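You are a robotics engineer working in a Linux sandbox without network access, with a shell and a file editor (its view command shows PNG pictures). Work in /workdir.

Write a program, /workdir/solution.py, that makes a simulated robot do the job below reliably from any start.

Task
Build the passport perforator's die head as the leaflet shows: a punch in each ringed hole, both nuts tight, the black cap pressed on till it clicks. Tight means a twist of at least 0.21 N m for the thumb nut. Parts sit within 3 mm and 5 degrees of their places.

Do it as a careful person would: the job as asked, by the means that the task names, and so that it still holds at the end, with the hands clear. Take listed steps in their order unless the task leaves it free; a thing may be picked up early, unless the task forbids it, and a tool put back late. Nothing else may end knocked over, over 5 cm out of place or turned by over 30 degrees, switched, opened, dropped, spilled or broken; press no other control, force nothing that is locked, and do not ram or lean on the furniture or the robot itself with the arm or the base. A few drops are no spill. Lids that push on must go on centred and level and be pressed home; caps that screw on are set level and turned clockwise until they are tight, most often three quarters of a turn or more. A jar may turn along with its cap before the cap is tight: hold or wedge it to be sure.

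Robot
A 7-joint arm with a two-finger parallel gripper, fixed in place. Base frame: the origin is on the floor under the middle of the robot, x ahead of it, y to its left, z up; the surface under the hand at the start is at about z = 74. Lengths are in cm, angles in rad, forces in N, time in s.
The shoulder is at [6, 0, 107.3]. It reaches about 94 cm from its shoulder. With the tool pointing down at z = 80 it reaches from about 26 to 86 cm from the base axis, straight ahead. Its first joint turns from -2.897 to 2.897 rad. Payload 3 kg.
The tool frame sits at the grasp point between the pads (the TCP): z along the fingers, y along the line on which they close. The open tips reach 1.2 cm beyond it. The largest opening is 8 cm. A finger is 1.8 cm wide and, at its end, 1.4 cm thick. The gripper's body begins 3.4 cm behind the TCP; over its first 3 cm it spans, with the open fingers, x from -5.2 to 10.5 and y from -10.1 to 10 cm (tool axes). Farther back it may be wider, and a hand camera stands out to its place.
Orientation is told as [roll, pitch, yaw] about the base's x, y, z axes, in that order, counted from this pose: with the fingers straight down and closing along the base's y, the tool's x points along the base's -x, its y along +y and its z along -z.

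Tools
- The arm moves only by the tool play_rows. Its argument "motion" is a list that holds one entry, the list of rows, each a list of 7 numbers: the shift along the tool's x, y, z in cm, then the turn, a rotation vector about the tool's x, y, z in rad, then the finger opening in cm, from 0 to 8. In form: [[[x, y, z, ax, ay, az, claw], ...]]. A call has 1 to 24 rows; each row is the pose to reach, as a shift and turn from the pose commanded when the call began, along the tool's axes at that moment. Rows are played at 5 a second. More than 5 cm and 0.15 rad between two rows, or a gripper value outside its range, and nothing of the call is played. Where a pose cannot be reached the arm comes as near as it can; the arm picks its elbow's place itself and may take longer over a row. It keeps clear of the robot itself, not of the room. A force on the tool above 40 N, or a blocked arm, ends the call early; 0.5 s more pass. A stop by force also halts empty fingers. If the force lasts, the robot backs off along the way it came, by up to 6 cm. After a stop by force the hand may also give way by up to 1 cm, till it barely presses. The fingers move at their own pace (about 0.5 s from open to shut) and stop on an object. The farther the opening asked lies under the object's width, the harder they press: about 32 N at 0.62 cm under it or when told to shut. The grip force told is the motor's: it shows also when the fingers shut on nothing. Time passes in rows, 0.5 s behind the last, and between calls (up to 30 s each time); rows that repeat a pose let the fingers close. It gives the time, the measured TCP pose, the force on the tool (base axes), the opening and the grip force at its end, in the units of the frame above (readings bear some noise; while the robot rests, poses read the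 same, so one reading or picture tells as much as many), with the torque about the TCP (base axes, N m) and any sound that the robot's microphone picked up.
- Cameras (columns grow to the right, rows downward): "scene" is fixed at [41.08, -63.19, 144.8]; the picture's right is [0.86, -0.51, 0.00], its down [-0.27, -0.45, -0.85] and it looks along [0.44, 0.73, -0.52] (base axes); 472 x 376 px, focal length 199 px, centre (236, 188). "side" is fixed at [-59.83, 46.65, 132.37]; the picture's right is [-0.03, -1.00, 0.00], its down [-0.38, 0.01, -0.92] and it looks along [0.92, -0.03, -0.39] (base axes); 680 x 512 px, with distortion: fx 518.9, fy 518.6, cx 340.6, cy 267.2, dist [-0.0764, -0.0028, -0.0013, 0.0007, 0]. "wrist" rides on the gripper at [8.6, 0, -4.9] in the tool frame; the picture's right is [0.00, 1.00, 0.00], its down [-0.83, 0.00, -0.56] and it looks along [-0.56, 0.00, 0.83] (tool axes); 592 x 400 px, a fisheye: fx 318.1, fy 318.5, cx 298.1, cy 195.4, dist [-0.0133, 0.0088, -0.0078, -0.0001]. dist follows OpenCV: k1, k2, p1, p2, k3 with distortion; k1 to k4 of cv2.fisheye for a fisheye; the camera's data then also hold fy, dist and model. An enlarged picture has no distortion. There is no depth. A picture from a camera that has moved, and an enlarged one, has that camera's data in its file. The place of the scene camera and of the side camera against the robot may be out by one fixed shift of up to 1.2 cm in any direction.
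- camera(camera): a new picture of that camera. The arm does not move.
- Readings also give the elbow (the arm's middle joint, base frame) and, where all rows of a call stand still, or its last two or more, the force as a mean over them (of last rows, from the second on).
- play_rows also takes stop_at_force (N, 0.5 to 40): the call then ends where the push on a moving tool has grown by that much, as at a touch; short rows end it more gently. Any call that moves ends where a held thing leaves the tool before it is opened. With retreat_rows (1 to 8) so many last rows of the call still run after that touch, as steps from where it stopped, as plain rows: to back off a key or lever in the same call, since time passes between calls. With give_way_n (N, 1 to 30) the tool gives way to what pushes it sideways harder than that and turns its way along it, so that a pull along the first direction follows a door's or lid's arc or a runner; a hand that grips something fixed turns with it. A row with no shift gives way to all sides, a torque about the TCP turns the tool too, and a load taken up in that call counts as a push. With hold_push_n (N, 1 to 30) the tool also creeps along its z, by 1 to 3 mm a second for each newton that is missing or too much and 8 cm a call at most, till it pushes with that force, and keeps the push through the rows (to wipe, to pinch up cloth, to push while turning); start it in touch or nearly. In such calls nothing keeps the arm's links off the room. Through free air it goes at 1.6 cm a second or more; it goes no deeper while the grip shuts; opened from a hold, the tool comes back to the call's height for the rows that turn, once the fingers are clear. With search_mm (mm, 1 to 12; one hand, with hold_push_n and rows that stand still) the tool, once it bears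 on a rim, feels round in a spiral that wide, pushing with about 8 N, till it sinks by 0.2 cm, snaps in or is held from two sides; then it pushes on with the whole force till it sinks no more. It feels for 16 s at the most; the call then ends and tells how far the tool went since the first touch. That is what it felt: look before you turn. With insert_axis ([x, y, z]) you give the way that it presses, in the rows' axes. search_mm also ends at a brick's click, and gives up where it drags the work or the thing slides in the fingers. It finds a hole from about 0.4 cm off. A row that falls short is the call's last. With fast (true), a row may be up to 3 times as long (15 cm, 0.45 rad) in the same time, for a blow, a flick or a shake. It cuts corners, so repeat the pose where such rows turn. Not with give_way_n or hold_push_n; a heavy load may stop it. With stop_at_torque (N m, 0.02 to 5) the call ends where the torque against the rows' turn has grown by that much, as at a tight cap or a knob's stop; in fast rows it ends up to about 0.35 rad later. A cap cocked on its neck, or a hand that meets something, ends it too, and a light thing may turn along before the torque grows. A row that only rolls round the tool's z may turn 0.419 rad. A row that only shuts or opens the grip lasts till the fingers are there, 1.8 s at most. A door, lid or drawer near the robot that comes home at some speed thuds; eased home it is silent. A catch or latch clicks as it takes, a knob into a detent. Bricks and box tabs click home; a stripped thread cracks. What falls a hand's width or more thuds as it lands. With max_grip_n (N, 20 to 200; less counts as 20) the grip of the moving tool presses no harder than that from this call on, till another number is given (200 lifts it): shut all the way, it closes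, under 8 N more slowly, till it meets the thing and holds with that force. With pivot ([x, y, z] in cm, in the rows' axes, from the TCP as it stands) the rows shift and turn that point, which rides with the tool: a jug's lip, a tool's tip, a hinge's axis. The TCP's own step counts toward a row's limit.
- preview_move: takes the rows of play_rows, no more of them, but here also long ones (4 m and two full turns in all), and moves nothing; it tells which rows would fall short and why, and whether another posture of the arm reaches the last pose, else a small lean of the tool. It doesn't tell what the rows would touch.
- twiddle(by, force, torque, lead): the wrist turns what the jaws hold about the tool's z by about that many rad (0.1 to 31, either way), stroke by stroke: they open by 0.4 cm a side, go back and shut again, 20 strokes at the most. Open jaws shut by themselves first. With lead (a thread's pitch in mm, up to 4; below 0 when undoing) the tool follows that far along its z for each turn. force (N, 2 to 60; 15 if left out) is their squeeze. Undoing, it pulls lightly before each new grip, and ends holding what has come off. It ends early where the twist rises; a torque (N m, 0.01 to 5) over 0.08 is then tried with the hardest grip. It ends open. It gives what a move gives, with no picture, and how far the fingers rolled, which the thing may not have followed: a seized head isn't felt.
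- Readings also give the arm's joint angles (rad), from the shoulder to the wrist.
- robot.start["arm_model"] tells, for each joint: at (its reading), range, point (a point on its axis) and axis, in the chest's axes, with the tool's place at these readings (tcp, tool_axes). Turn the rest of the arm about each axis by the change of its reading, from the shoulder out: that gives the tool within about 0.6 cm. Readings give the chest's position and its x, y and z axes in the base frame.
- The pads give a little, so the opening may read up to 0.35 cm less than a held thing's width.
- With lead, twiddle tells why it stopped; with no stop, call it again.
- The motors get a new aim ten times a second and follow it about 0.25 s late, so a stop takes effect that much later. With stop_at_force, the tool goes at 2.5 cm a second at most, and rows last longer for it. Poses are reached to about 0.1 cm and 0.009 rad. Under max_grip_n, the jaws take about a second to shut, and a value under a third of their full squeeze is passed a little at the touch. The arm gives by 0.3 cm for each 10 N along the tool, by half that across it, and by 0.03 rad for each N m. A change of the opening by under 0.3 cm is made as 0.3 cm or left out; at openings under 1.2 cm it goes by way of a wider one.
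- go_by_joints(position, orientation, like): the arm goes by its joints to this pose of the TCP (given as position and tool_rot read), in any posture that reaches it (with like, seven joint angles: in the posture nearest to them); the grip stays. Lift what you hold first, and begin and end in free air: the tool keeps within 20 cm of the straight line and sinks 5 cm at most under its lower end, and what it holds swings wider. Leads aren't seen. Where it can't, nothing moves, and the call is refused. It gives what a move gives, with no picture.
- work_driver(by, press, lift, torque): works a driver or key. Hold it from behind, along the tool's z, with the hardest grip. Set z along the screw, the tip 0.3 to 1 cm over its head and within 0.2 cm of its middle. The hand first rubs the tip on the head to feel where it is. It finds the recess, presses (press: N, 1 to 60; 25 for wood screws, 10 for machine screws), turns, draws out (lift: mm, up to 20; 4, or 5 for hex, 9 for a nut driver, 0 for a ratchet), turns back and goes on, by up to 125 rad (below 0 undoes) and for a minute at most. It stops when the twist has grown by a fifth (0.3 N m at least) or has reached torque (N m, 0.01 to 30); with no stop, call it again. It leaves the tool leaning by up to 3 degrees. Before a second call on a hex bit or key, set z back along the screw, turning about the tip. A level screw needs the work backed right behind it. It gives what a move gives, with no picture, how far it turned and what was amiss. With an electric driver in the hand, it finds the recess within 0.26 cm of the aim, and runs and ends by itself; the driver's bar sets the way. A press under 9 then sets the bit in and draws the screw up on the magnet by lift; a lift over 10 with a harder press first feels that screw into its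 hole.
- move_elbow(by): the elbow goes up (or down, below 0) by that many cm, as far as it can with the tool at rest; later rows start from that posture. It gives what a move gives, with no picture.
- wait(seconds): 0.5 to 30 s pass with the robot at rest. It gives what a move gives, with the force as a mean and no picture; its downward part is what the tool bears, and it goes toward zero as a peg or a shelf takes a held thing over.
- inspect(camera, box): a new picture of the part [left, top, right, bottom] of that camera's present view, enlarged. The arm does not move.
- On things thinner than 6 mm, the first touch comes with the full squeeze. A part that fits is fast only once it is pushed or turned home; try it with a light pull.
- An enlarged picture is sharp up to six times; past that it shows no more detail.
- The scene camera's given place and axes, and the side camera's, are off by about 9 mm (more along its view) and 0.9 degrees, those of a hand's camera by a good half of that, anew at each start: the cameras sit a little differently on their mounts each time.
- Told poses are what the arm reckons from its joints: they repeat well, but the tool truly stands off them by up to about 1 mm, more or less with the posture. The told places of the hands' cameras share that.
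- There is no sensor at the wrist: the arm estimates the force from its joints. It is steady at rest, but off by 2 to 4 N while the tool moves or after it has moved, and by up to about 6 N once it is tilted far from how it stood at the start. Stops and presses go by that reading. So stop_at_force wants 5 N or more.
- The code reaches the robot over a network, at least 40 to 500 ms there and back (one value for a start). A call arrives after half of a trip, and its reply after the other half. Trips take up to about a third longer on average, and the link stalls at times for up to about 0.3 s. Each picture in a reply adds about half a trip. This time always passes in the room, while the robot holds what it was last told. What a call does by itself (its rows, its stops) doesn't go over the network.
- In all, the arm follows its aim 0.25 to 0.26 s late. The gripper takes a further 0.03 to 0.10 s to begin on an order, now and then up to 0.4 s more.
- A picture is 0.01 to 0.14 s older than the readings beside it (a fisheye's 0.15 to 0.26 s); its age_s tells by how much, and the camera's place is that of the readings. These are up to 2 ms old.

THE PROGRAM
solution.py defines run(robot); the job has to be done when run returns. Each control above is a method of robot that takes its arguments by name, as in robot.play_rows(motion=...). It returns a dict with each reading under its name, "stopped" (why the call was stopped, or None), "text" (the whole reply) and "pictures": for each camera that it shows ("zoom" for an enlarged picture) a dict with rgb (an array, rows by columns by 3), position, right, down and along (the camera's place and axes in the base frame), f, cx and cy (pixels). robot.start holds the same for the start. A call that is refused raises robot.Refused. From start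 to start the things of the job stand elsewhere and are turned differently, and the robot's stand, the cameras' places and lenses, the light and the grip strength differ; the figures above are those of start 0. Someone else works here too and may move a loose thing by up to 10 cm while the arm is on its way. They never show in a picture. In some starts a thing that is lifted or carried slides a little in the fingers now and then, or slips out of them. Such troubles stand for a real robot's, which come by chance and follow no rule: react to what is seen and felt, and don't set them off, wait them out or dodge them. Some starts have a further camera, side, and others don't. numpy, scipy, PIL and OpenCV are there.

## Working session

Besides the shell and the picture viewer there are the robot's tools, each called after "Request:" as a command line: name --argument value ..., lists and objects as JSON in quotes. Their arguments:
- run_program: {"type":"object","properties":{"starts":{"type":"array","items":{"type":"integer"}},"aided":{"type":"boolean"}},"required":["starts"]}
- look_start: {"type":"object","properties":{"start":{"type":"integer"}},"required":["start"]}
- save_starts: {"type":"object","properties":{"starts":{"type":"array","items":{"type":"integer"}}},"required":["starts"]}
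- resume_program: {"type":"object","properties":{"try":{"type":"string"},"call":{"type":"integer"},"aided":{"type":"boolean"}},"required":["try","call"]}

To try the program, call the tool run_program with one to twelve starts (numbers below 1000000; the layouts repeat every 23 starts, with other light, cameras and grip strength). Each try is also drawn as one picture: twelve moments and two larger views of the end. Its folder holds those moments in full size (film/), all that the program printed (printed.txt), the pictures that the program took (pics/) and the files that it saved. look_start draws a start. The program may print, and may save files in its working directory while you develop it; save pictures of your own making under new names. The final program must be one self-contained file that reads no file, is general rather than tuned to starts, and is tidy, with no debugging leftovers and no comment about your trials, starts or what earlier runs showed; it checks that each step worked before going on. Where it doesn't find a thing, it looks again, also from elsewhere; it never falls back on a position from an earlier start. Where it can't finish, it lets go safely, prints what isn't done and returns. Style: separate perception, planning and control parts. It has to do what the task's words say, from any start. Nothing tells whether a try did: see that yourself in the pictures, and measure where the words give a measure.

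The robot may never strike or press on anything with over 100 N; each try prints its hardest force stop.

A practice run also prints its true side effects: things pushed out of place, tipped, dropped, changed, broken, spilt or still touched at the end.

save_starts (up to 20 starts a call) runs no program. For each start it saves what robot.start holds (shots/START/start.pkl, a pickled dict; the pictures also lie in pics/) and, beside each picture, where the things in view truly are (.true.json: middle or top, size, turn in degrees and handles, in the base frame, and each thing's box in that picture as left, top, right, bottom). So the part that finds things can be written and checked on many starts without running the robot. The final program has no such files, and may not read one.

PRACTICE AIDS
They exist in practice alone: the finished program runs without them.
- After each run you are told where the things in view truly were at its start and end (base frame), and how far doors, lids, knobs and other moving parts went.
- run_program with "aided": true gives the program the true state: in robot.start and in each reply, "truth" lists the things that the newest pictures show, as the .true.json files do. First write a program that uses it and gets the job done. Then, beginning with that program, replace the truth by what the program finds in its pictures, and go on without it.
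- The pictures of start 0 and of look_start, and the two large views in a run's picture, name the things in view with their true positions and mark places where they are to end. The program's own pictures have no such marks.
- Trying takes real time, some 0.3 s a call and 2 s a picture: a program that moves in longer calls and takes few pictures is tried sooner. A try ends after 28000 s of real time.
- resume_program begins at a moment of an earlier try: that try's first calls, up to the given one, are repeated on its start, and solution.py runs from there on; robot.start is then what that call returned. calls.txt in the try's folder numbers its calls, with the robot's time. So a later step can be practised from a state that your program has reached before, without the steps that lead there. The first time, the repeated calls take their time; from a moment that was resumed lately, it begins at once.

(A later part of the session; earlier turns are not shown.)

```bash
cd /workdir; cat src/00_head.py src/10_geometry.py src/20_parts.py
```

```text
"""Builds the passport perforator's die head.

Perception fits models of the parts to the wrist camera's pictures, planning finds grasps and
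paths that keep clear of the other things, and control carries the leaflet's steps out and
checks each of them.
"""
import copy
import itertools
from collections import Counter
from dataclasses import dataclass
from functools import partial

import cv2
import numpy as np
from scipy.linalg import block_diag
from scipy.ndimage import gaussian_filter1d, maximum_filter
from scipy.optimize import least_squares
from scipy.spatial import ConvexHull, cKDTree
from scipy.spatial.transform import Rotation

# =====================================================================================
# Geometry (cm, rad)
# =====================================================================================

UP = np.array([0.0, 0.0, 1.0])
FINGERS_DOWN = np.diag([-1.0, 1.0, -1.0])


def turn(vector):
    """The rotation matrix of a rotation vector."""
    return cv2.Rodrigues(np.asarray(vector, float))[0]


def turn_vector(matrix):
    return Rotation.from_matrix(matrix).as_rotvec()


def unit(vectors):
    return vectors / (np.linalg.norm(vectors, axis=-1, keepdims=True) + 1e-12)


def wrap(angle, middle=0.0, period=2 * np.pi):
    return (angle - middle + period / 2) % period - period / 2 + middle


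class Pose:
    """A rigid transform; calling it maps points."""

    def __init__(self, p=(0, 0, 0), R=None):
        self.p = np.array(p, float)
        self.R = np.eye(3) if R is None else np.array(R, float)

    @classmethod
    def of(cls, vector):
        """From a shift and a rotation vector."""
        return cls(vector[:3], turn(vector[3:6]))

    @classmethod
    def level(cls, x, y, z, yaw=0.0):
        return cls((x, y, z), turn(yaw * UP))

    def __matmul__(self, other):
        return Pose(self(other.p), self.R @ other.R)

    def __call__(self, points):
        return np.asarray(points) @ self.R.T + self.p

    def inverse(self):
        return Pose(-self.R.T @ self.p, self.R.T)

    def squared(self):
        """With the rounding errors taken out of its axes."""
        return Pose(self.p, Rotation.from_matrix(self.R).as_matrix())

    def shifted(self, shift):
        return Pose(self.p + shift, self.R)

    def raised(self, height):
        return self.shifted(height * UP)

    def nudged(self, vector):
        """Shifted and turned about its own origin, along the parent frame's axes."""
        return Pose(self.p + vector[:3], turn(vector[3:6]) @ self.R)

    def toward(self, other, share):
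        step = np.r_[other.p - self.p, turn_vector(other.R @ self.R.T)]
        return self.nudged(step * share)

    def distance(self, other):
        return np.linalg.norm(self.p - other.p)

    def angle(self, other):
        return np.arccos(np.clip((np.trace(self.R.T @ other.R) - 1) / 2, -1, 1))

    @property
    def yaw(self):
        return np.arctan2(self.R[1, 0], self.R[0, 0])

    @property
    def tilt(self):
        return np.arccos(np.clip(self.R[2, 2], -1, 1))


def hand_axes(yaw, pitch=0.0, roll=0.0):
    """Tool axes; at yaw 0 the camera is on the -x side, and a pitch above 0 lifts it."""
    return turn(yaw * UP) @ turn((roll, pitch, 0)) @ FINGERS_DOWN


def hand_yaw(axes):
    return np.arctan2(-axes[1, 0] - axes[0, 1], axes[1, 1] - axes[0, 0])


def hand_angles(axes):
    """Yaw, pitch and roll of tool axes: the inverse of hand_axes."""
    yaw = hand_yaw(axes)
    roll, pitch, _ = turn_vector(turn(-yaw * UP) @ axes @ FINGERS_DOWN)
    return yaw, pitch, roll
# =====================================================================================
# The parts and the hand: solids for planning, edges for seeing
# =====================================================================================

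TABLE = 74.0


def crossing(points, rays, axis, low, high):
    """Where rays enter and leave the layer between two values of one coordinate."""
    slope = np.where(abs(rays[:, axis]) < 1e-9, 1e-9, rays[:, axis])
    a, b = (low - points[:, axis]) / slope, (high - points[:, axis]) / slope
    return np.minimum(a, b), np.maximum(a, b)


class Box:
    """A solid with faces along the axes."""

    def __init__(self, xs, ys, zs):
        self.low, self.high = np.sort([xs, ys, zs], axis=1).T.astype(float)

    def grown(self, margin):
        return Box(*np.c_[self.low - margin, self.high + margin])

    def corners(self):
        return np.array(list(itertools.product(*zip(self.low, self.high))))

    def surface(self, spacing):
        ticks = [np.linspace(a, b, int((b - a) / spacing) + 2) for a, b in zip(self.low, self.high)]
        grid = np.stack(np.meshgrid(*ticks), -1).reshape(-1, 3)
        return grid[((grid == self.low) | (grid == self.high)).any(1)]

    def distance(self, points):
        return np.linalg.norm(np.maximum(np.maximum(self.low - points, points - self.high), 0), axis=-1)

    def blocks(self, points, rays, margin):
        layers = np.array([crossing(points, rays, k, self.low[k] - margin, self.high[k] + margin) for k in range(3)])
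        return np.maximum(layers[:, 0].max(0), 0) < np.minimum(layers[:, 1].min(0), 1)

    def silhouette(self, eye):
        return []


class Cylinder:
    """An upright solid cylinder."""

    def __init__(self, radius, bottom, top, x=0.0, y=0.0):
        self.radius, self.bottom, self.top, self.centre = radius, bottom, top, np.array([x, y])

    def grown(self, margin):
        return Cylinder(self.radius + margin, self.bottom - margin, self.top + margin, *self.centre)

    def surface(self, spacing):
        rings = [(self.radius, z) for z in np.linspace(self.bottom, self.top, int((self.top - self.bottom) / spacing) + 2)]
        rings += [(r, z) for r in np.arange(0, self.radius, spacing) for z in (self.bottom, self.top)]
        return np.vstack([circle(r, z, *self.centre, count=int(9 * r / spacing) + 2)[0] for r, z in rings])

    def distance(self, points):
        outward = np.linalg.norm(points[..., :2] - self.centre, axis=-1) - self.radius
        upward = np.maximum(self.bottom - points[..., 2], points[..., 2] - self.top)
        return np.hypot(np.maximum(outward, 0), np.maximum(upward, 0))

    def blocks(self, points, rays, margin):
        enter, leave = crossing(points, rays, 2, self.bottom - margin, self.top + margin)
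        off, flat = points[:, :2] - self.centre, rays[:, :2]
        a, b = (flat * flat).sum(1) + 1e-12, (off * flat).sum(1)
        root = np.sqrt(np.maximum(b * b - a * ((off * off).sum(1) - (self.radius + margin) ** 2), 0))
        return np.maximum(np.maximum(enter, (-b - root) / a), 0) < np.minimum(np.minimum(leave, (root - b) / a), 1)

    def silhouette(self, eye):
        off = eye[:2] - self.centre
        side = np.arccos(min(1, self.radius / (np.linalg.norm(off) + 1e-9)))
        lines = []
        for angle in np.arctan2(off[1], off[0]) + np.array([-side, side]):
            x, y = self.centre + self.radius * np.array([np.cos(angle), np.sin(angle)])
            lines.append(line((x, y, self.bottom), (x, y, self.top), 0.16))
        return lines


def circle(radius, z, x=0.0, y=0.0, count=None):
    """Points on a level circle, and its direction at each."""
    angles = np.linspace(0, 2 * np.pi, count or int(8 + 24 * radius), endpoint=False)
    cos, sin = np.cos(angles), np.sin(angles)
    return np.c_[x + radius * cos, y + radius * sin, z + 0 * cos], np.c_[-sin, cos, 0 * cos]


def line(start, end, spacing=0.4):
    """Points on a line, and its direction at each."""
    start, span = np.array(start, float), np.subtract(end, start)
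    count = int(np.linalg.norm(span) / spacing) + 1
    return start + span * (np.arange(count)[:, None] + 0.5) / count, np.tile(unit(span), (count, 1))


def rectangle(half_x, half_y, z, x=0.0, y=0.0):
    corners = [(x + i * half_x, y + j * half_y, z) for i, j in ((1, 1), (-1, 1), (-1, -1), (1, -1))]
    return [line(corners[k - 1], corners[k]) for k in range(4)]


def joined(curves):
    return np.vstack([points for points, _ in curves]), np.vstack([ways for _, ways in curves])


class Shape:
    """A kind of thing, with its origin in the middle of its underside.

    `top` are the edges that show from above, `edges` the further ones; `paint` tells how well
    colours suit it, as a number from 0 to 1.
    """

    def __init__(self, name, solids, top=(), edges=(), paint=None, spacing=0.4, count=1):
        self.name, self.solids, self.paint, self.count = name, solids, paint, count
        self.top, self.edges = list(top), list(top) + list(edges)
        self.cloud = np.vstack([solid.surface(spacing) for solid in solids])
        self.core = np.vstack([solid.grown(-0.14).surface(spacing) for solid in solids])
        self.bounds = Box(*np.c_[self.cloud.min(0), self.cloud.max(0)])
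        self.height = self.bounds.high[2]
        self.radius = np.linalg.norm(self.cloud[:, :2], axis=1).max()
        self.round = all(isinstance(solid, Cylinder) for solid in solids)

    def blocks(self, points, eye, margin):
        return np.any([solid.blocks(points, eye - points, margin) for solid in self.solids], axis=0)

    def outline(self, eye):
        """The edge points that show from an eye, and the edges' directions."""
        points, ways = joined(self.edges + [curve for solid in self.solids for curve in solid.silhouette(eye)])
        seen = ~self.blocks(points, eye, -0.012)
        return points[seen], ways[seen]


@dataclass(eq=False)
class Thing:
    shape: Shape
    pose: Pose

    @property
    def middle(self):
        return self.pose(UP * self.shape.height / 2)

    def cloud(self):
        return self.pose(self.shape.cloud)

    def reached(self, points, depth):
        """Whether any of the points lies that deep in the thing."""
        local = self.pose.inverse()(points)
        return any(solid.grown(-depth).distance(local).min() == 0 for solid in self.shape.solids)

    def hides(self, points, eye, margin=-0.012):
        back = self.pose.inverse()
        return self.shape.blocks(back(points), back(eye), margin)


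class Group:
    """Things that move as one, seen as one shape with the origin of the first."""

    name, paint, round = "stack", None, False

    def __init__(self, things):
        self.members = [Thing(thing.shape, things[0].pose.inverse() @ thing.pose) for thing in things]
        self.radius, self.height = things[0].shape.radius, things[0].shape.height

    def outline(self, eye):
        curves = [(member.pose, member.shape.outline(member.pose.inverse()(eye))) for member in self.members]
        points, ways = joined([(pose(points), ways @ pose.R.T) for pose, (points, ways) in curves])
        seen = ~np.any([member.hides(points, eye) for member in self.members], axis=0)
        return points[seen], ways[seen]


def ramp(value, low, high):
    return np.clip((value - low) / (high - low), 0, 1)


def painted(*colour, hue=0.3, gloss=0.0):
    """Tells how well colours match this one, give or take some hue; a glossy one varies more in brightness."""
    def match(rgb):
        ratios = np.log((rgb + 8.0) / (np.array(colour, np.float32) + 8.0))
        return ramp(np.ptp(ratios, axis=-1), 2 * hue, hue) * ramp(abs(ratios.mean(-1)) - gloss, 0.8, 0.45)
    return match


TABLE_COLOUR = (200, 175, 135)
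TABLE_PAINT = painted(*TABLE_COLOUR, hue=0.08, gloss=0.4)
POSTS = (-7.0, 7.0)
POST_TOP = 9.0
PLATE_LENGTH, PLATE_WIDTH = 16.6, 5.6
HOLES = [(2.1 * i, 1.8 * j) for i in range(-2, 3) for j in (-1, 0, 1)]
RINGED_HOLES = [(2.1 * i, 1.8 * j) for i in range(-2, 3) for j in (-1, 0, 1) if (i + j) % 2]


def plate(name, thickness, paint, top=(), edges=(), solids=()):
    half_x, half_y = PLATE_LENGTH / 2, PLATE_WIDTH / 2
    top = [*rectangle(half_x, half_y, thickness), *(circle(0.445, thickness, x) for x in POSTS), *top]
    body = Box((-half_x, half_x), (-half_y, half_y), (0, thickness))
    return Shape(name, [body, *solids], top, [*rectangle(half_x, half_y, 0), *edges], paint)


SHOE = Shape("die shoe",
             [Box((-8.97, 8.97), (-3.97, 3.97), (0, 1.8)), *(Cylinder(0.39, 1.8, 8.85, x) for x in POSTS)],
             rectangle(8.97, 3.97, 1.8),
             [*rectangle(8.97, 3.97, 0), *(circle(r, z, x) for x in POSTS for r, z in ((0.39, 1.8), (0.39, 8.85), (0.3, POST_TOP)))],
             painted(119, 113, 105))
DIE_PLATE = plate("die plate", 0.6, painted(46, 53, 70, gloss=0.25), *([circle(0.325, z, *hole) for hole in HOLES] for z in (0.6, 0)))
HOLDER = plate("punch holder", 1.0, painted(212, 156, 60),
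               [circle(0.754 if hole in RINGED_HOLES else 0.325, 1.0, *hole) for hole in HOLES],
               [circle(r, 1.0, *hole) for hole in RINGED_HOLES for r in (0.325, 0.462)])
BACKING_PLATE = plate("backing plate", 0.6, painted(82, 152, 83), edges=[circle(0.8, 0.6), circle(0.8, 1.55), circle(0.65, 1.7)],
                      solids=[Cylinder(0.8, 0.6, 1.55)])
SPRING = Shape("spring", [Cylinder(1.0, 0, 2.5)], [circle(1.0, 2.5), circle(0.45, 2.5)], [circle(1.0, 0), circle(0.45, 0)],
               painted(186, 72, 58), count=2)
PUNCH = Shape("punch", [Cylinder(0.3, 0, 2.8), Cylinder(0.64, 2.8, 3.8)], [circle(0.62, 3.8)], [circle(0.64, 2.8)],
              painted(165, 156, 144, hue=0.115, gloss=0.1), count=8)
NUT = Shape("thumb nut", [Cylinder(0.8, 0, 0.5), Cylinder(1.39, 0.5, 1.5)], [circle(1.39, 1.5), circle(0.425, 1.5)],
            [circle(1.39, 0.5), circle(0.8, 0), circle(0.425, 0)], painted(150, 108, 36, gloss=0.45), count=2)
CAP = Shape("cap", [Cylinder(1.4, 0, 1.6), Cylinder(0.6, 1.6, 1.9)], [circle(1.4, 1.6)], [circle(1.4, 0)], painted(73, 66, 60))

BLOCK = Shape("punch block", [Box((-7.2, 7.2), (-3.6, 3.6), (0, 2.4))],
              [*rectangle(7.2, 3.6, 2.4), *(circle(0.33, 2.4, x, y) for x in (-5.4, -1.8, 1.8, 5.4) for y in (-2, 2))],
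              rectangle(7.2, 3.6, 0), painted(74, 68, 64), 0.6)
REST = Shape("plate rest",
             [*(Box((x - 0.6, x + 0.6), (-12.5, 12.5), (0, 1.4)) for x in (-6.2, 6.2)),
              *(Box((-5.6, 5.6), (y - 0.8, y + 0.8), (0, 0.6)) for y in (-10.5, 10.5))],
             [*rectangle(0.6, 12.5, 1.4, -6.2), *rectangle(0.6, 12.5, 1.4, 6.2),
              *rectangle(5.6, 0.8, 0.6, 0, -10.5), *rectangle(5.6, 0.8, 0.6, 0, 10.5)])
LEAFLET_LEAN = np.radians(30)
LEAFLET = Shape("leaflet", [Box((-21, 21), (0, 0.4), (0.5, 30.5)), Box((-21, 21), (0.4, 17), (2, 11))], [],
                [line((-21, 0, 0.5), (21, 0, 0.5), 1), *(line((x, 0, 0.5), (x, 0, 24), 0.5) for x in (-21, 21))], spacing=1.2)

PLATES = (DIE_PLATE, HOLDER, BACKING_PLATE)
REVERSIBLE = (SPRING, DIE_PLATE)


def alike(pose, shape, turns=36):
    """The poses in which a part looks the same as in this one."""
    sides = [pose] + [pose @ Pose(shape.height * UP, turn((np.pi, 0, 0)))] * (shape in REVERSIBLE)
    yaws = np.linspace(0, 2 * np.pi, turns if shape.round else 2, endpoint=False)
    return [side @ Pose.level(0, 0, 0, yaw) for side in sides for yaw in yaws]


@dataclass(eq=False)
class Seat:
    """Where a part goes on its base, how far over that it begins to engage and from how high it may drop home."""
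    shape: Shape
    base: Shape
    place: tuple
    entry: float
    drop: float

    def pose(self, base):
        return base.pose @ Pose(self.place)

    def holds(self, thing, base):
        """Whether a part of the right shape sits here."""
        return thing.shape is self.shape and any(
            np.linalg.norm((thing.pose.p - pose.p) * [1, 1, 0.6]) < 0.3 and thing.pose.angle(pose) < 0.15
            for pose in alike(self.pose(base), self.shape))


ASSEMBLY = [[Seat(DIE_PLATE, SHOE, (0, 0, 1.8), 7.2, 1.5)],
            [Seat(SPRING, SHOE, (x, 0, 2.4), 6.6, 2.4) for x in POSTS],
            [Seat(HOLDER, SHOE, (0, 0, 4.9), 4.1, 0.6)],
            [Seat(PUNCH, HOLDER, (x, y, -1.8), 2.8, 1.5) for x, y in RINGED_HOLES],
            [Seat(BACKING_PLATE, SHOE, (0, 0, 6.9), 2.1, 0.15)],
            [Seat(NUT, SHOE, (x, 0, 8.25), 0.75, 0.0) for x in POSTS],
            [Seat(CAP, BACKING_PLATE, (0, 0, 0.7), 1.0, 0.0)]]
NICHES = [seat for group in ASSEMBLY for seat in group]
NICHES += [Seat(PUNCH, HOLDER, (*hole, -1.8), 2.8, 1.5) for hole in HOLES if hole not in RINGED_HOLES]

CAMERA_PLACE = np.array([8.6, 0, -4.9])
CAMERA_AHEAD = np.array([-0.5625, 0, 0.8268])
CAMERA_SLANT = 0.597


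def finger_boxes(gap):
    """The fingers in the tool's frame at an opening; the tips come first."""
    steps = [(0.9, 0.0, 1.45, -0.6, 1.2), (1.0, 0.3, 2.0, -1.4, -0.6), (1.1, 0.3, 2.8, -3.4, -1.4)]
    return [Box((-half, half), (side * (gap / 2 + inner), side * (gap / 2 + outer)), (top, bottom))
            for half, inner, outer, top, bottom in steps for side in (-1, 1)]


def finger_fronts(gap):
    """The edges that the finger tips turn to the camera, in the tool's frame."""
    ends = [((0.1, 0.93), (0.85, 0.93)), ((0.92, -0.4), (0.92, 0.85)), ((1.415, -0.4), (1.415, 0.7))]
    edges = [line(*((0.958, side * (gap / 2 + y), z) for y, z in pair), 0.12) for pair in ends for side in (-1, 1)]
    return Shape("fingers", finger_boxes(gap)[:2], edges)


HAND_BOXES = [Box((-2.2, 2.2), (-10.2, 10.2), (-5.2, -3.4)), Box((-3.3, 3.3), (-10.4, 10.4), (-10.6, -5.2)),
              Box((-5.3, -3.0), (-3.5, 3.5), (-10.6, -5.6)), Box((7.2, 11.4), (-2.2, 2.2), (-9.2, -4.4)),
              Box((3.0, 10.0), (-2.0, 2.0), (-12.0, -7.0)), Box((-5.5, 5.5), (-5.5, 5.5), (-27.0, -10.6))]
```

```bash
cd /workdir; cat src/70_job.py
```

```text
class Handler:
    """Looks round, travels, picks parts up and sets them down."""

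    SURVEY_HEIGHT = TABLE + 30.5
    SURVEY_RINGS = ((42, 0.0, 0.25), (58, -1.5, 0.35), (68, -3.0, 0.45))
    SURVEY_STEP = 0.37

    def __init__(self, robot):
        self.arm = Arm(robot)
        self.eye = Eye(robot, self.arm)
        self.kinematics = Kinematics(robot.start)
        self.scene = Scene()
        self.middle_bearing = self.kinematics.bearing(self.arm.aim.p)
        self.failed_grasps, self.suspects, self.searches = [], [], 0

    def planner(self, *but):
        return Planner(self.kinematics, self.scene.others(*but), self.arm.aim)

    def go(self, pose, claw=None):
        """Travels to a pose, clear of all things, and keeps the elbow up."""
        claw = self.arm.claw if claw is None else claw
        for _ in range(3):
            path = self.planner().route(pose, max(claw, self.arm.gap), self.arm.load)
            if path is None:
                raise Mishap("there is no free way")
            arrived = self.arm.play(path + [pose], claw)
            if self.arm.stopped:
                raise Mishap(f"the arm was stopped on its way ({self.arm.stopped})", self.arm.pose.p)
            self.lift_elbow(0.45 if arrived else 0.1)
            if arrived:
                return
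        raise Mishap("the arm doesn't get there")

    def lift_elbow(self, slack):
        """Brings the arm back to its elbow-up posture, from high enough for the hand's dip on the way."""
        here = self.arm.aim
        joints = self.kinematics.solve(here)
        if joints is None or abs(joints - self.arm.joints).max() < slack:
            return
        lift = self.planner().headroom(self.arm.joints, joints, self.arm.gap, self.arm.load)
        if lift == 0:
            self.arm.swing(here, joints)
        elif lift and self.kinematics.solve(here.raised(lift)) is not None:
            self.arm.move(here.raised(lift))
            self.arm.swing(here.raised(lift), joints)
            self.arm.move(here)

    def lookout(self, pose, points, shifts):
        """The pose, shifted as little as needed for the camera to see the points past the load."""
        planner, load = self.planner(), self.arm.load

        def cost(tool):
            room = planner.room(tool, self.arm.gap, load, 1.0)
            shown = Outlook(tool, self.arm.gap, self.eye.mount, load).shows(points).mean()
            return planner.strain(tool) + 0.05 * tool.distance(pose) - 3 * shown - 5 * room

        return min((pose.shifted(shift) for shift in shifts), key=cost)

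    def ring_views(self, ring, bearings):
        """Views from high up along an arc round the shoulder, from the nearer end on."""
        radius, spin, pitch = ring
        here = self.kinematics.bearing(self.arm.aim.p)
        views = []
        for bearing in sorted((b for b in bearings if abs(b) < 2.5), reverse=here > np.mean(bearings)):
            pose = self.kinematics.from_polar(radius, bearing, self.SURVEY_HEIGHT, spin, pitch)
            if self.arm.swing(pose, self.kinematics.solve(pose)):
                views.append(self.eye.view())
        return views

    def survey(self):
        """Finds with a first sweep which way the things on the table lie, then each of them."""
        swept = self.middle_bearing + self.SURVEY_STEP * np.arange(-2, 3)
        views = self.ring_views(self.SURVEY_RINGS[0], swept)
        spots = [spot for spot in calibrate(self.eye.mount, views) if abs(spot[2] - TABLE - 12) < 16 and 35 < np.hypot(*spot[:2]) < 100]
        if len(spots) > 10:
            self.middle_bearing = np.percentile([self.kinematics.bearing(spot) for spot in spots], (5, 95)).mean()
        bearings = self.middle_bearing + self.SURVEY_STEP * np.arange(-2.5, 3)
        further = [b for b in bearings if abs(swept - b).min() > 0.6 * self.SURVEY_STEP]
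        views += self.ring_views(self.SURVEY_RINGS[0], further) if further else []
        for ring in self.SURVEY_RINGS[1:]:
            views += self.ring_views(ring, bearings)
        corners = np.array([self.kinematics.from_polar(radius, self.middle_bearing + bearing, 0, 0).p[:2]
                            for radius in (24, 100) for bearing in np.linspace(-1.3, 1.3, 9)])
        self.scene.survey(views, corners.min(0), corners.max(0))

    def look_round(self, centre, radius=16.0):
        """Looks at a place from several sides and brings the scene up to date there."""
        centre = np.array([*centre[:2], TABLE + 1])
        views = []
        for pose in self.planner().viewpoints(centre, 1.7 * radius, 8.0):
            if self.arm.load:
                pose = self.lookout(pose, centre + circle(radius / 2, 0)[0], circle(12, 0, count=8)[0].tolist() + [0 * UP])
            self.go(pose, None if self.arm.load else 8.0)
            views.append(self.eye.view())
        if views:
            self.scene.revise(views, centre, radius)

    def search_table(self):
        """Looks over the whole table for what is missing, each time from other places."""
        self.searches += 1
        bearings = self.middle_bearing + self.SURVEY_STEP * (np.arange(-3, 3) + 0.38 * self.searches % 1)
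        self.go(self.kinematics.from_polar(50, self.kinematics.bearing(self.arm.aim.p), self.SURVEY_HEIGHT, -1.0, 0.3), 8.0)
        views = [view for ring in self.SURVEY_RINGS for view in self.ring_views(ring, bearings)]
        self.scene.revise(views, self.kinematics.from_polar(45, self.middle_bearing, TABLE, 0).p, 55)

    def check_place(self, target):
        """Makes sure by a view from here that the target, and the things round it, are still in their places."""
        views = [self.eye.view()]
        neighbours = [thing for thing in self.scene.near(target.middle, 14)
                      if thing not in (target, *self.suspects) and self.scene.in_sight(thing, views)]
        gone = [thing for thing in neighbours if not self.scene.still_there(thing, views)]
        self.suspects += gone
        if target.shape.round and target.pose.tilt > 0.05:
            views.append(self.eye.close_up(target.middle, 3.5))
        if gone or not self.scene.track(target, views, usual_doubt(target.shape, target.pose) / 2):
            raise Mishap(f"things have moved round the {target.shape.name}", target.middle)

    def pick(self, thing, use_cost, rough=False):
        """Takes a thing up; False if there is no way to grasp it."""
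        seen_from = None
        for _ in range(4):
            grasp, _ = self.planner(thing).grasp(thing, use_cost, self.failed_grasps, rough)
            if grasp is None:
                return False
            hover = grasp.tool.raised(Planner.HOVER)
            if seen_from and seen_from.distance(hover) < 2.5 and seen_from.angle(hover) < 0.6:
                break
            self.failed_grasps.append(grasp.tool)
            self.go(hover, grasp.width + FINGER_ROOM)
            self.failed_grasps.pop()
            self.check_place(thing)
            seen_from = hover
        self.failed_grasps.append(grasp.tool)
        self.take(thing, grasp)
        self.failed_grasps.pop()
        self.arm.move(hover)
        return True

    def take(self, thing, grasp):
        """Comes down round a thing from just above, and shuts the fingers on it."""
        hover = grasp.tool.raised(Planner.HOVER)
        self.arm.move(hover, grasp.width + FINGER_ROOM)
        if not self.arm.descend(grasp.tool.raised(-0.05 * (grasp.width == PLATE_WIDTH)), 0.5):
            raise Mishap(f"the fingers didn't get down round the {thing.shape.name}", thing.middle)
        self.arm.set_fingers(0.0)
        if not grasp.fits(self.arm.gap):
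            raise Mishap(f"the fingers didn't shut on the {thing.shape.name}", thing.middle)
        self.arm.load = Load(thing, self.arm.pose.inverse() @ thing.pose, min(grasp.width, self.arm.gap + 0.4))
        self.scene.take(thing)

    def drag_free(self, plate):
        """Drags a plate away from what it leans on or lies against, if there is a way, and looks where it is then."""
        way = self.planner(plate).dragging(plate, self.scene.table)
        if way is None:
            raise Mishap(f"the {plate.shape.name} can't be grasped", plate.middle)
        tool, shift = way
        self.go(tool.raised(Planner.HOVER), 0.0)
        self.arm.feel(tool.raised(-1.0), 0.25)
        self.arm.wipe(shift, 14)
        self.arm.move(self.arm.aim.raised(Planner.HOVER))
        self.look_round(plate.middle + shift)

    def track_load(self, views):
        """Finds from views how the load sits in the fingers; False if it doesn't show there."""
        load, tool = self.arm.load, self.arm.pose
        square = squeezed(load.grip, load.thing.shape)
        guesses = [(square, (0.12, 0.03, 0.12, 0.01, 0.04, 0.01)), (load.grip, (0.12, 0.05, 0.12, 0.03, 0.04, 0.01)),
                   (square, (0.4, 0.04, 0.4, 0.03, 0.2, 0.03))]
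        if load.thing.shape is NUT:
            guesses.append((square @ Pose(2 * UP, turn((np.pi, 0, 0))), guesses[0][1]))
        matcher = Matcher(load.thing.shape, views, self.scene.things, tool.R, tool.R @ (0.4 * UP - square.p))
        pose, rating = matcher.best([matcher.fit(tool @ grip, doubt)[0] for grip, doubt in guesses])
        if rating > LEAST_RATING:
            load.grip = tool.inverse() @ pose
        return rating > LEAST_RATING

    def release(self, rise):
        """Lets go of the load where it is and draws the hand up."""
        load, self.arm.load = self.arm.load, None
        load.thing.pose = self.arm.pose @ load.grip
        self.scene.put(load.thing)
        self.arm.set_fingers(load.width + FINGER_ROOM)
        self.arm.move(self.arm.aim.raised(rise))

    def free_spots(self, thing, near):
        return list(itertools.islice(self.planner(thing).free_spots(thing.shape, self.scene.table, near), 0, 40, 8))

    def stowing_cost(self, thing):
        """A function that rates a load of this thing by how upright it can be set down."""
        planner, spots = self.planner(thing), self.free_spots(thing, thing.middle)[:1]
        return lambda load: next((3 * tilt for tilt, *_ in planner.stowings(load, spots)), np.inf)

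    def set_aside(self, use_cost=None):
        """Puts the load on a free spot of the table, if it can be so that a grasp for its use is then possible."""
        load, planner = self.arm.load, self.planner()
        self.track_load([self.eye.view()])
        ways = list(itertools.islice(planner.stowings(load, self.free_spots(load.thing, self.arm.pose.p)), 12))
        if not ways:
            raise Mishap(f"there is no free spot for the {load.thing.shape.name}")
        handy = (way for way in ways if use_cost and planner.grasp(Thing(load.thing.shape, way[2]), use_cost)[0])
        _, placing, rest = next(handy, ways[0])
        tool = (placing.goal @ load.grip.inverse()).raised(placing.drop)
        self.go(tool.raised(Planner.HOVER))
        self.arm.descend(tool, 0.3)
        self.release(Planner.HOVER)
        load.thing.pose = rest

    def let_go(self):
        """Sets the load on a free spot or, failing that, on whatever is under it."""
        try:
            self.set_aside()
        except Mishap:
            if self.arm.load and not self.arm.lost_load():
                height = self.planner().height(self.arm.pose, self.arm.gap, self.arm.load)
                self.arm.descend(self.arm.aim.raised(0.1 - height))
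                self.release(Planner.HOVER)

    def get_clear(self):
        """Lets go of what isn't a load, and lifts the hand out from between the things."""
        if self.arm.lost_load():
            self.arm.load, self.scene.held = None, []
        if not self.arm.load and self.arm.claw == 0:
            self.arm.set_fingers(min(8.0, self.arm.gap + FINGER_ROOM))
        low = self.planner().height(self.arm.pose, self.arm.gap, self.arm.load)
        self.arm.play(straight(self.arm.aim, self.arm.aim.raised(np.clip(POST_TOP + 1.5 - low, 0.5, 10))))

    def recover(self, place):
        """Gets the hand clear after a mishap, and looks ever more widely for what has changed."""
        place = self.arm.pose.p if self.arm.lost_load() else place
        self.get_clear()
        if place is not None:
            self.look_round(place)
        if self.scene.parts_missing() and not self.arm.load:
            self.look_round(self.scene.stack()[0].pose.p, 12.0)
        if self.scene.parts_missing() and not self.arm.load:
            self.search_table()


class Job:
    """Builds the die head step by step."""

    PITCH = 0.125
    NUT_GRIP = 30
    TRIES = 8

    def __init__(self, robot):
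        self.hand = Handler(robot)
        self.arm, self.eye, self.scene = self.hand.arm, self.hand.eye, self.hand.scene
        self.refused = robot.Refused

    def steps(self):
        """The leaflet's steps in their order: what is done, and how."""
        seats = [(f"seat a {seat.shape.name}", partial(self.fill, seat, group)) for group in ASSEMBLY for seat in group]
        nuts = [(f"{verb} a thumb nut", partial(action, k))
                for verb, action in (("run down", self.run_down), ("tighten", self.tighten)) for k in range(len(POSTS))]
        return [("find the parts", self.find_parts), *seats[:-1], *nuts, seats[-1], ("press the cap home", self.press_cap)]

    def run(self):
        steps = self.steps()
        try:
            while steps:
                self.persist(steps[0][1])
                steps.pop(0)
        except (Mishap, self.refused) as trouble:
            left = Counter(name for name, _ in steps)
            print(f"Stopped, as {trouble.args[0]}. Not done:", ", ".join(f"{name} ({count}x)" for name, count in left.items()))
        else:
            print("The die head is built.")
        self.stand_clear()

    def persist(self, step):
        """Tries a step till it works, with a recovery after each mishap."""
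        trouble = None
        for _ in range(self.TRIES):
            try:
                if trouble:
                    self.hand.recover(trouble.place)
                return step()
            except Mishap as mishap:
                trouble = mishap
        raise trouble

    def stand_clear(self):
        """Puts down what the hand still holds and lifts it away."""
        try:
            self.hand.get_clear()
            if self.arm.load:
                self.hand.let_go()
            self.arm.move(self.arm.aim.raised(np.clip(TABLE + 22 - self.arm.aim.p[2], 0, 12)))
        except (Mishap, self.refused) as trouble:
            print(f"The hand isn't clear, as {trouble.args[0]}.")

    def find_parts(self):
        self.hand.survey()
        if not self.scene.all(SHOE):
            raise Mishap("the die shoe isn't in sight")

    def base(self, shape):
        return next(thing for thing in self.scene.stack() if thing.shape is shape)

    def placing(self, seat, planner, load, turns=36):
        return planner.placing(load, alike(seat.pose(self.base(seat.base)), seat.shape, turns), seat.entry, seat.drop)

    def seat_cost(self, seat, planner):
        """A function that rates a load for the seat."""
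        return lambda load: self.placing(seat, planner, load, 12)[1]

    def fetch(self, seat):
        """Takes up a part for the seat, first one that has landed on the stack; False if one had to be dragged free first."""
        parts = sorted(self.scene.loose(seat.shape), key=lambda part: -self.hand.kinematics.polar(part.pose)[0])
        if not parts:
            raise Mishap(f"no loose {seat.shape.name} is in sight")
        strays = [part for part in parts if len(parts) > 1 and part.middle[2] > TABLE + 2.5]
        if self.pick_any(strays, seat) or self.pick_any(parts, seat):
            return True
        if seat.shape.round:
            raise Mishap(f"the {seat.shape.name} can't be grasped", parts[0].middle)
        self.hand.drag_free(parts[0])
        return False

    def pick_any(self, parts, seat):
        """Takes up one of the parts with a grasp that suits the seat, or else with one that lets it be set down more handily."""
        return (any(self.hand.pick(part, self.seat_cost(seat, self.hand.planner(part))) for part in parts)
                or any(self.hand.pick(part, self.hand.stowing_cost(part), rough=True) for part in parts))

    def filled(self, seat):
        """Whether a part is in the seat; one that has fallen into it counts."""
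        parts = [thing for thing in self.scene.things if seat.holds(thing, self.base(seat.base))]
        self.scene.seated += [part for part in parts if part not in self.scene.seated]
        return bool(parts)

    def fill(self, seat, group):
        """Puts a part on a seat of the group."""
        for _ in range(5):
            if seat in [each for each in group if self.filled(each)]:
                return
            if not self.arm.load and not self.fetch(seat):
                continue
            part, placing = self.arm.load.thing, self.arm.load.misses < 2 and self.sight(seat)
            if placing:
                self.insert(seat, placing)
                return self.confirm(seat, part)
            self.hand.set_aside(self.seat_cost(seat, self.hand.planner()))
        raise Mishap(f"no grasp of the {seat.shape.name} suits its seat")

    def sight(self, seat):
        """Brings the load over the seat and measures both; gives the placing, or None if the grasp doesn't suit."""
        load, base = self.arm.load, self.base(seat.base)
        for _ in range(3):
            placing, _ = self.placing(seat, self.hand.planner(), load)
            if placing is None:
                return None
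            hover = (placing.goal @ load.grip.inverse()).raised(seat.entry + 1.6)
            self.hand.go(hover if seat.shape.round else self.plate_lookout(hover))
            on_base = base.pose.inverse() @ placing.goal
            views = [self.eye.view()]
            if seat.shape.round:
                views.append(self.eye.close_up(seat.pose(base).p + (seat.entry + 1.6) * UP, 3.2))
            if not self.hand.track_load(views):
                load.misses += 1
                raise Mishap(f"the {seat.shape.name} doesn't show in the fingers")
            if not self.scene.track_stack(views, base):
                raise Mishap("the stack isn't in its place", base.middle)
            placing, _ = self.hand.planner().placing(load, [base.pose @ on_base], seat.entry, seat.drop)
            if placing and (placing.goal @ load.grip.inverse()).angle(hover) < 0.15:
                return placing
        return None

    def plate_lookout(self, hover):
        """A pose near the hover from which the plate doesn't hide the posts."""
        shoe = self.base(SHOE).pose
        posts = shoe(np.vstack([circle(0.7, z, x)[0] for x in POSTS for z in (POST_TOP - 1, POST_TOP)]))
        return self.hand.lookout(hover, posts, np.outer((-7.5, -6, -4.5, 4.5, 6, 7.5), shoe.R[:, 1]))

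    def insert(self, seat, placing):
        """Lowers the load into the seat and lets go."""
        tool = placing.goal @ self.arm.load.grip.inverse()
        self.arm.move(tool.raised(seat.entry + 1.6))
        self.arm.line_up(tool.raised(seat.entry + 0.3))
        for reach in (0.18, 0.18, 0.35, 0):
            self.arm.feel(Pose((*self.arm.aim.p[:2], tool.p[2] + max(placing.drop, 0.05)), self.arm.aim.R), 0.25)
            if self.arm.pose.p[2] - tool.p[2] - placing.drop < 0.3:
                return self.hand.release(max(4.0, seat.entry - placing.drop))
            if reach:
                self.arm.wiggle(reach)
        self.arm.load.misses += 1
        raise Mishap(f"the {seat.shape.name} doesn't go home")

    def confirm(self, seat, part):
        """Checks by a view that the part has come to rest in its seat."""
        base = self.base(seat.base)
        part.pose = min(alike(seat.pose(base), part.shape), key=part.pose.angle)
        self.scene.seated.append(part)
        views = [self.eye.view()]
        self.scene.track_stack(views)
        pose = self.scene.locate(part, views, (0.04, 0.04, 0.3, 0.01, 0.01, 0.005))
        if pose is None or pose.distance(part.pose) > 0.35:
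            self.scene.seated.remove(part)
            raise Mishap(f"the {part.shape.name} isn't in its seat", base.middle)

    def nut(self, number):
        return [thing for thing in self.scene.seated if thing.shape is NUT][number]

    def over_nut(self, nut, spin, rise=0.0):
        return Pose(nut.pose.p + (1.55 + rise) * UP, hand_axes(self.hand.kinematics.bearing(nut.pose.p) - spin))

    def gauge(self, nut):
        """Looks at a nut from above it; tells how far it has yet to go down."""
        self.hand.go(self.over_nut(nut, self.hand.kinematics.spin(self.arm.aim), 4.0), 3.8)
        views = [self.eye.view(), self.eye.close_up(nut.middle, 3.0)]
        plate = self.base(BACKING_PLATE)
        if not self.scene.track_stack(views) or not self.scene.track(nut, views, (0.02, 0.02, 0.25, 0, 0, 0)):
            raise Mishap("the thumb nut doesn't show on its post", nut.middle)
        return plate.pose.inverse()(nut.pose.p)[2] - 0.6

    def strokes(self, nut, angle):
        """Turns a nut clockwise by the angle, stroke by stroke, following it down."""
        kinematics = self.hand.kinematics
        offset = self.arm.joints[6] - kinematics.spin(self.arm.pose)
        low, high = kinematics.low[6] - offset + 0.25, kinematics.high[6] - offset - 0.25
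        count = int(angle / (high - low)) + 1
        stroke = angle / count
        low = np.clip(kinematics.spin(self.arm.aim), low, high - stroke)
        self.hand.go(self.over_nut(nut, low, 3.0), 3.8)
        if not self.arm.descend(self.over_nut(nut, low)):
            raise Mishap("the fingers didn't get down round the thumb nut")
        spins = np.linspace(low, low + stroke, int(stroke / 0.4) + 2)
        for number in range(count):
            if number:
                self.arm.play([self.over_nut(nut, spin) for spin in spins[::-1]], 3.8)
            sink = (spins - low) * self.PITCH / (2 * np.pi)
            path = [self.over_nut(nut, spin, -depth) for spin, depth in zip(spins, sink)]
            if not self.arm.play(path, 0.0, max_grip_n=self.NUT_GRIP):
                raise Mishap(f"turning the thumb nut was stopped ({self.arm.stopped})")
            nut.pose = nut.pose.raised(-sink[-1])
        self.arm.set_fingers(3.8)

    def run_down(self, number):
        """Screws a nut down to just over the plate, so that neither nut tips the plate."""
        nut = self.nut(number)
        for _ in range(3):
            height = self.gauge(nut)
            if height < 0.22:
                return
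            self.strokes(nut, (height - 0.08) / self.PITCH * 2 * np.pi)
        raise Mishap("the thumb nut doesn't run down")

    def tighten(self, number):
        """Turns a nut till the twist has risen, then once more with the full grip."""
        nut = self.nut(number)
        self.gauge(nut)
        if not self.arm.descend(self.over_nut(nut, self.hand.kinematics.spin(self.arm.aim))):
            raise Mishap("the fingers didn't get down round the thumb nut")
        for _ in range(2):
            self.arm.twiddle(by=12.0, lead=10 * self.PITCH, torque=0.26)
            if self.arm.stopped:
                break
        self.gauge(nut)
        self.strokes(nut, 2.0)
        if self.gauge(nut) > 0.25:
            raise Mishap("the thumb nut isn't down on the plate")

    def press_cap(self):
        """Presses on the cap with the shut fingers, ever harder till it clicks."""
        cap = self.base(CAP)
        spin = self.hand.kinematics.spin(self.arm.aim)
        top = Pose(cap.pose.p + (CAP.height + 1.2) * UP, hand_axes(self.hand.kinematics.bearing(cap.pose.p) - spin))
        self.hand.go(top.raised(2.5), 0.0)
        self.arm.sounds.clear()
        for force in (20, 28, 36):
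            self.arm.move(top.raised(0.5))
            self.arm.feel(top.raised(-1.6), 0.1, force)
            if self.arm.sounds:
                break
        self.arm.move(top.raised(4.0))
        if not self.arm.sounds:
            raise Mishap("the cap doesn't click")


def run(robot):
    Job(robot).run()
```

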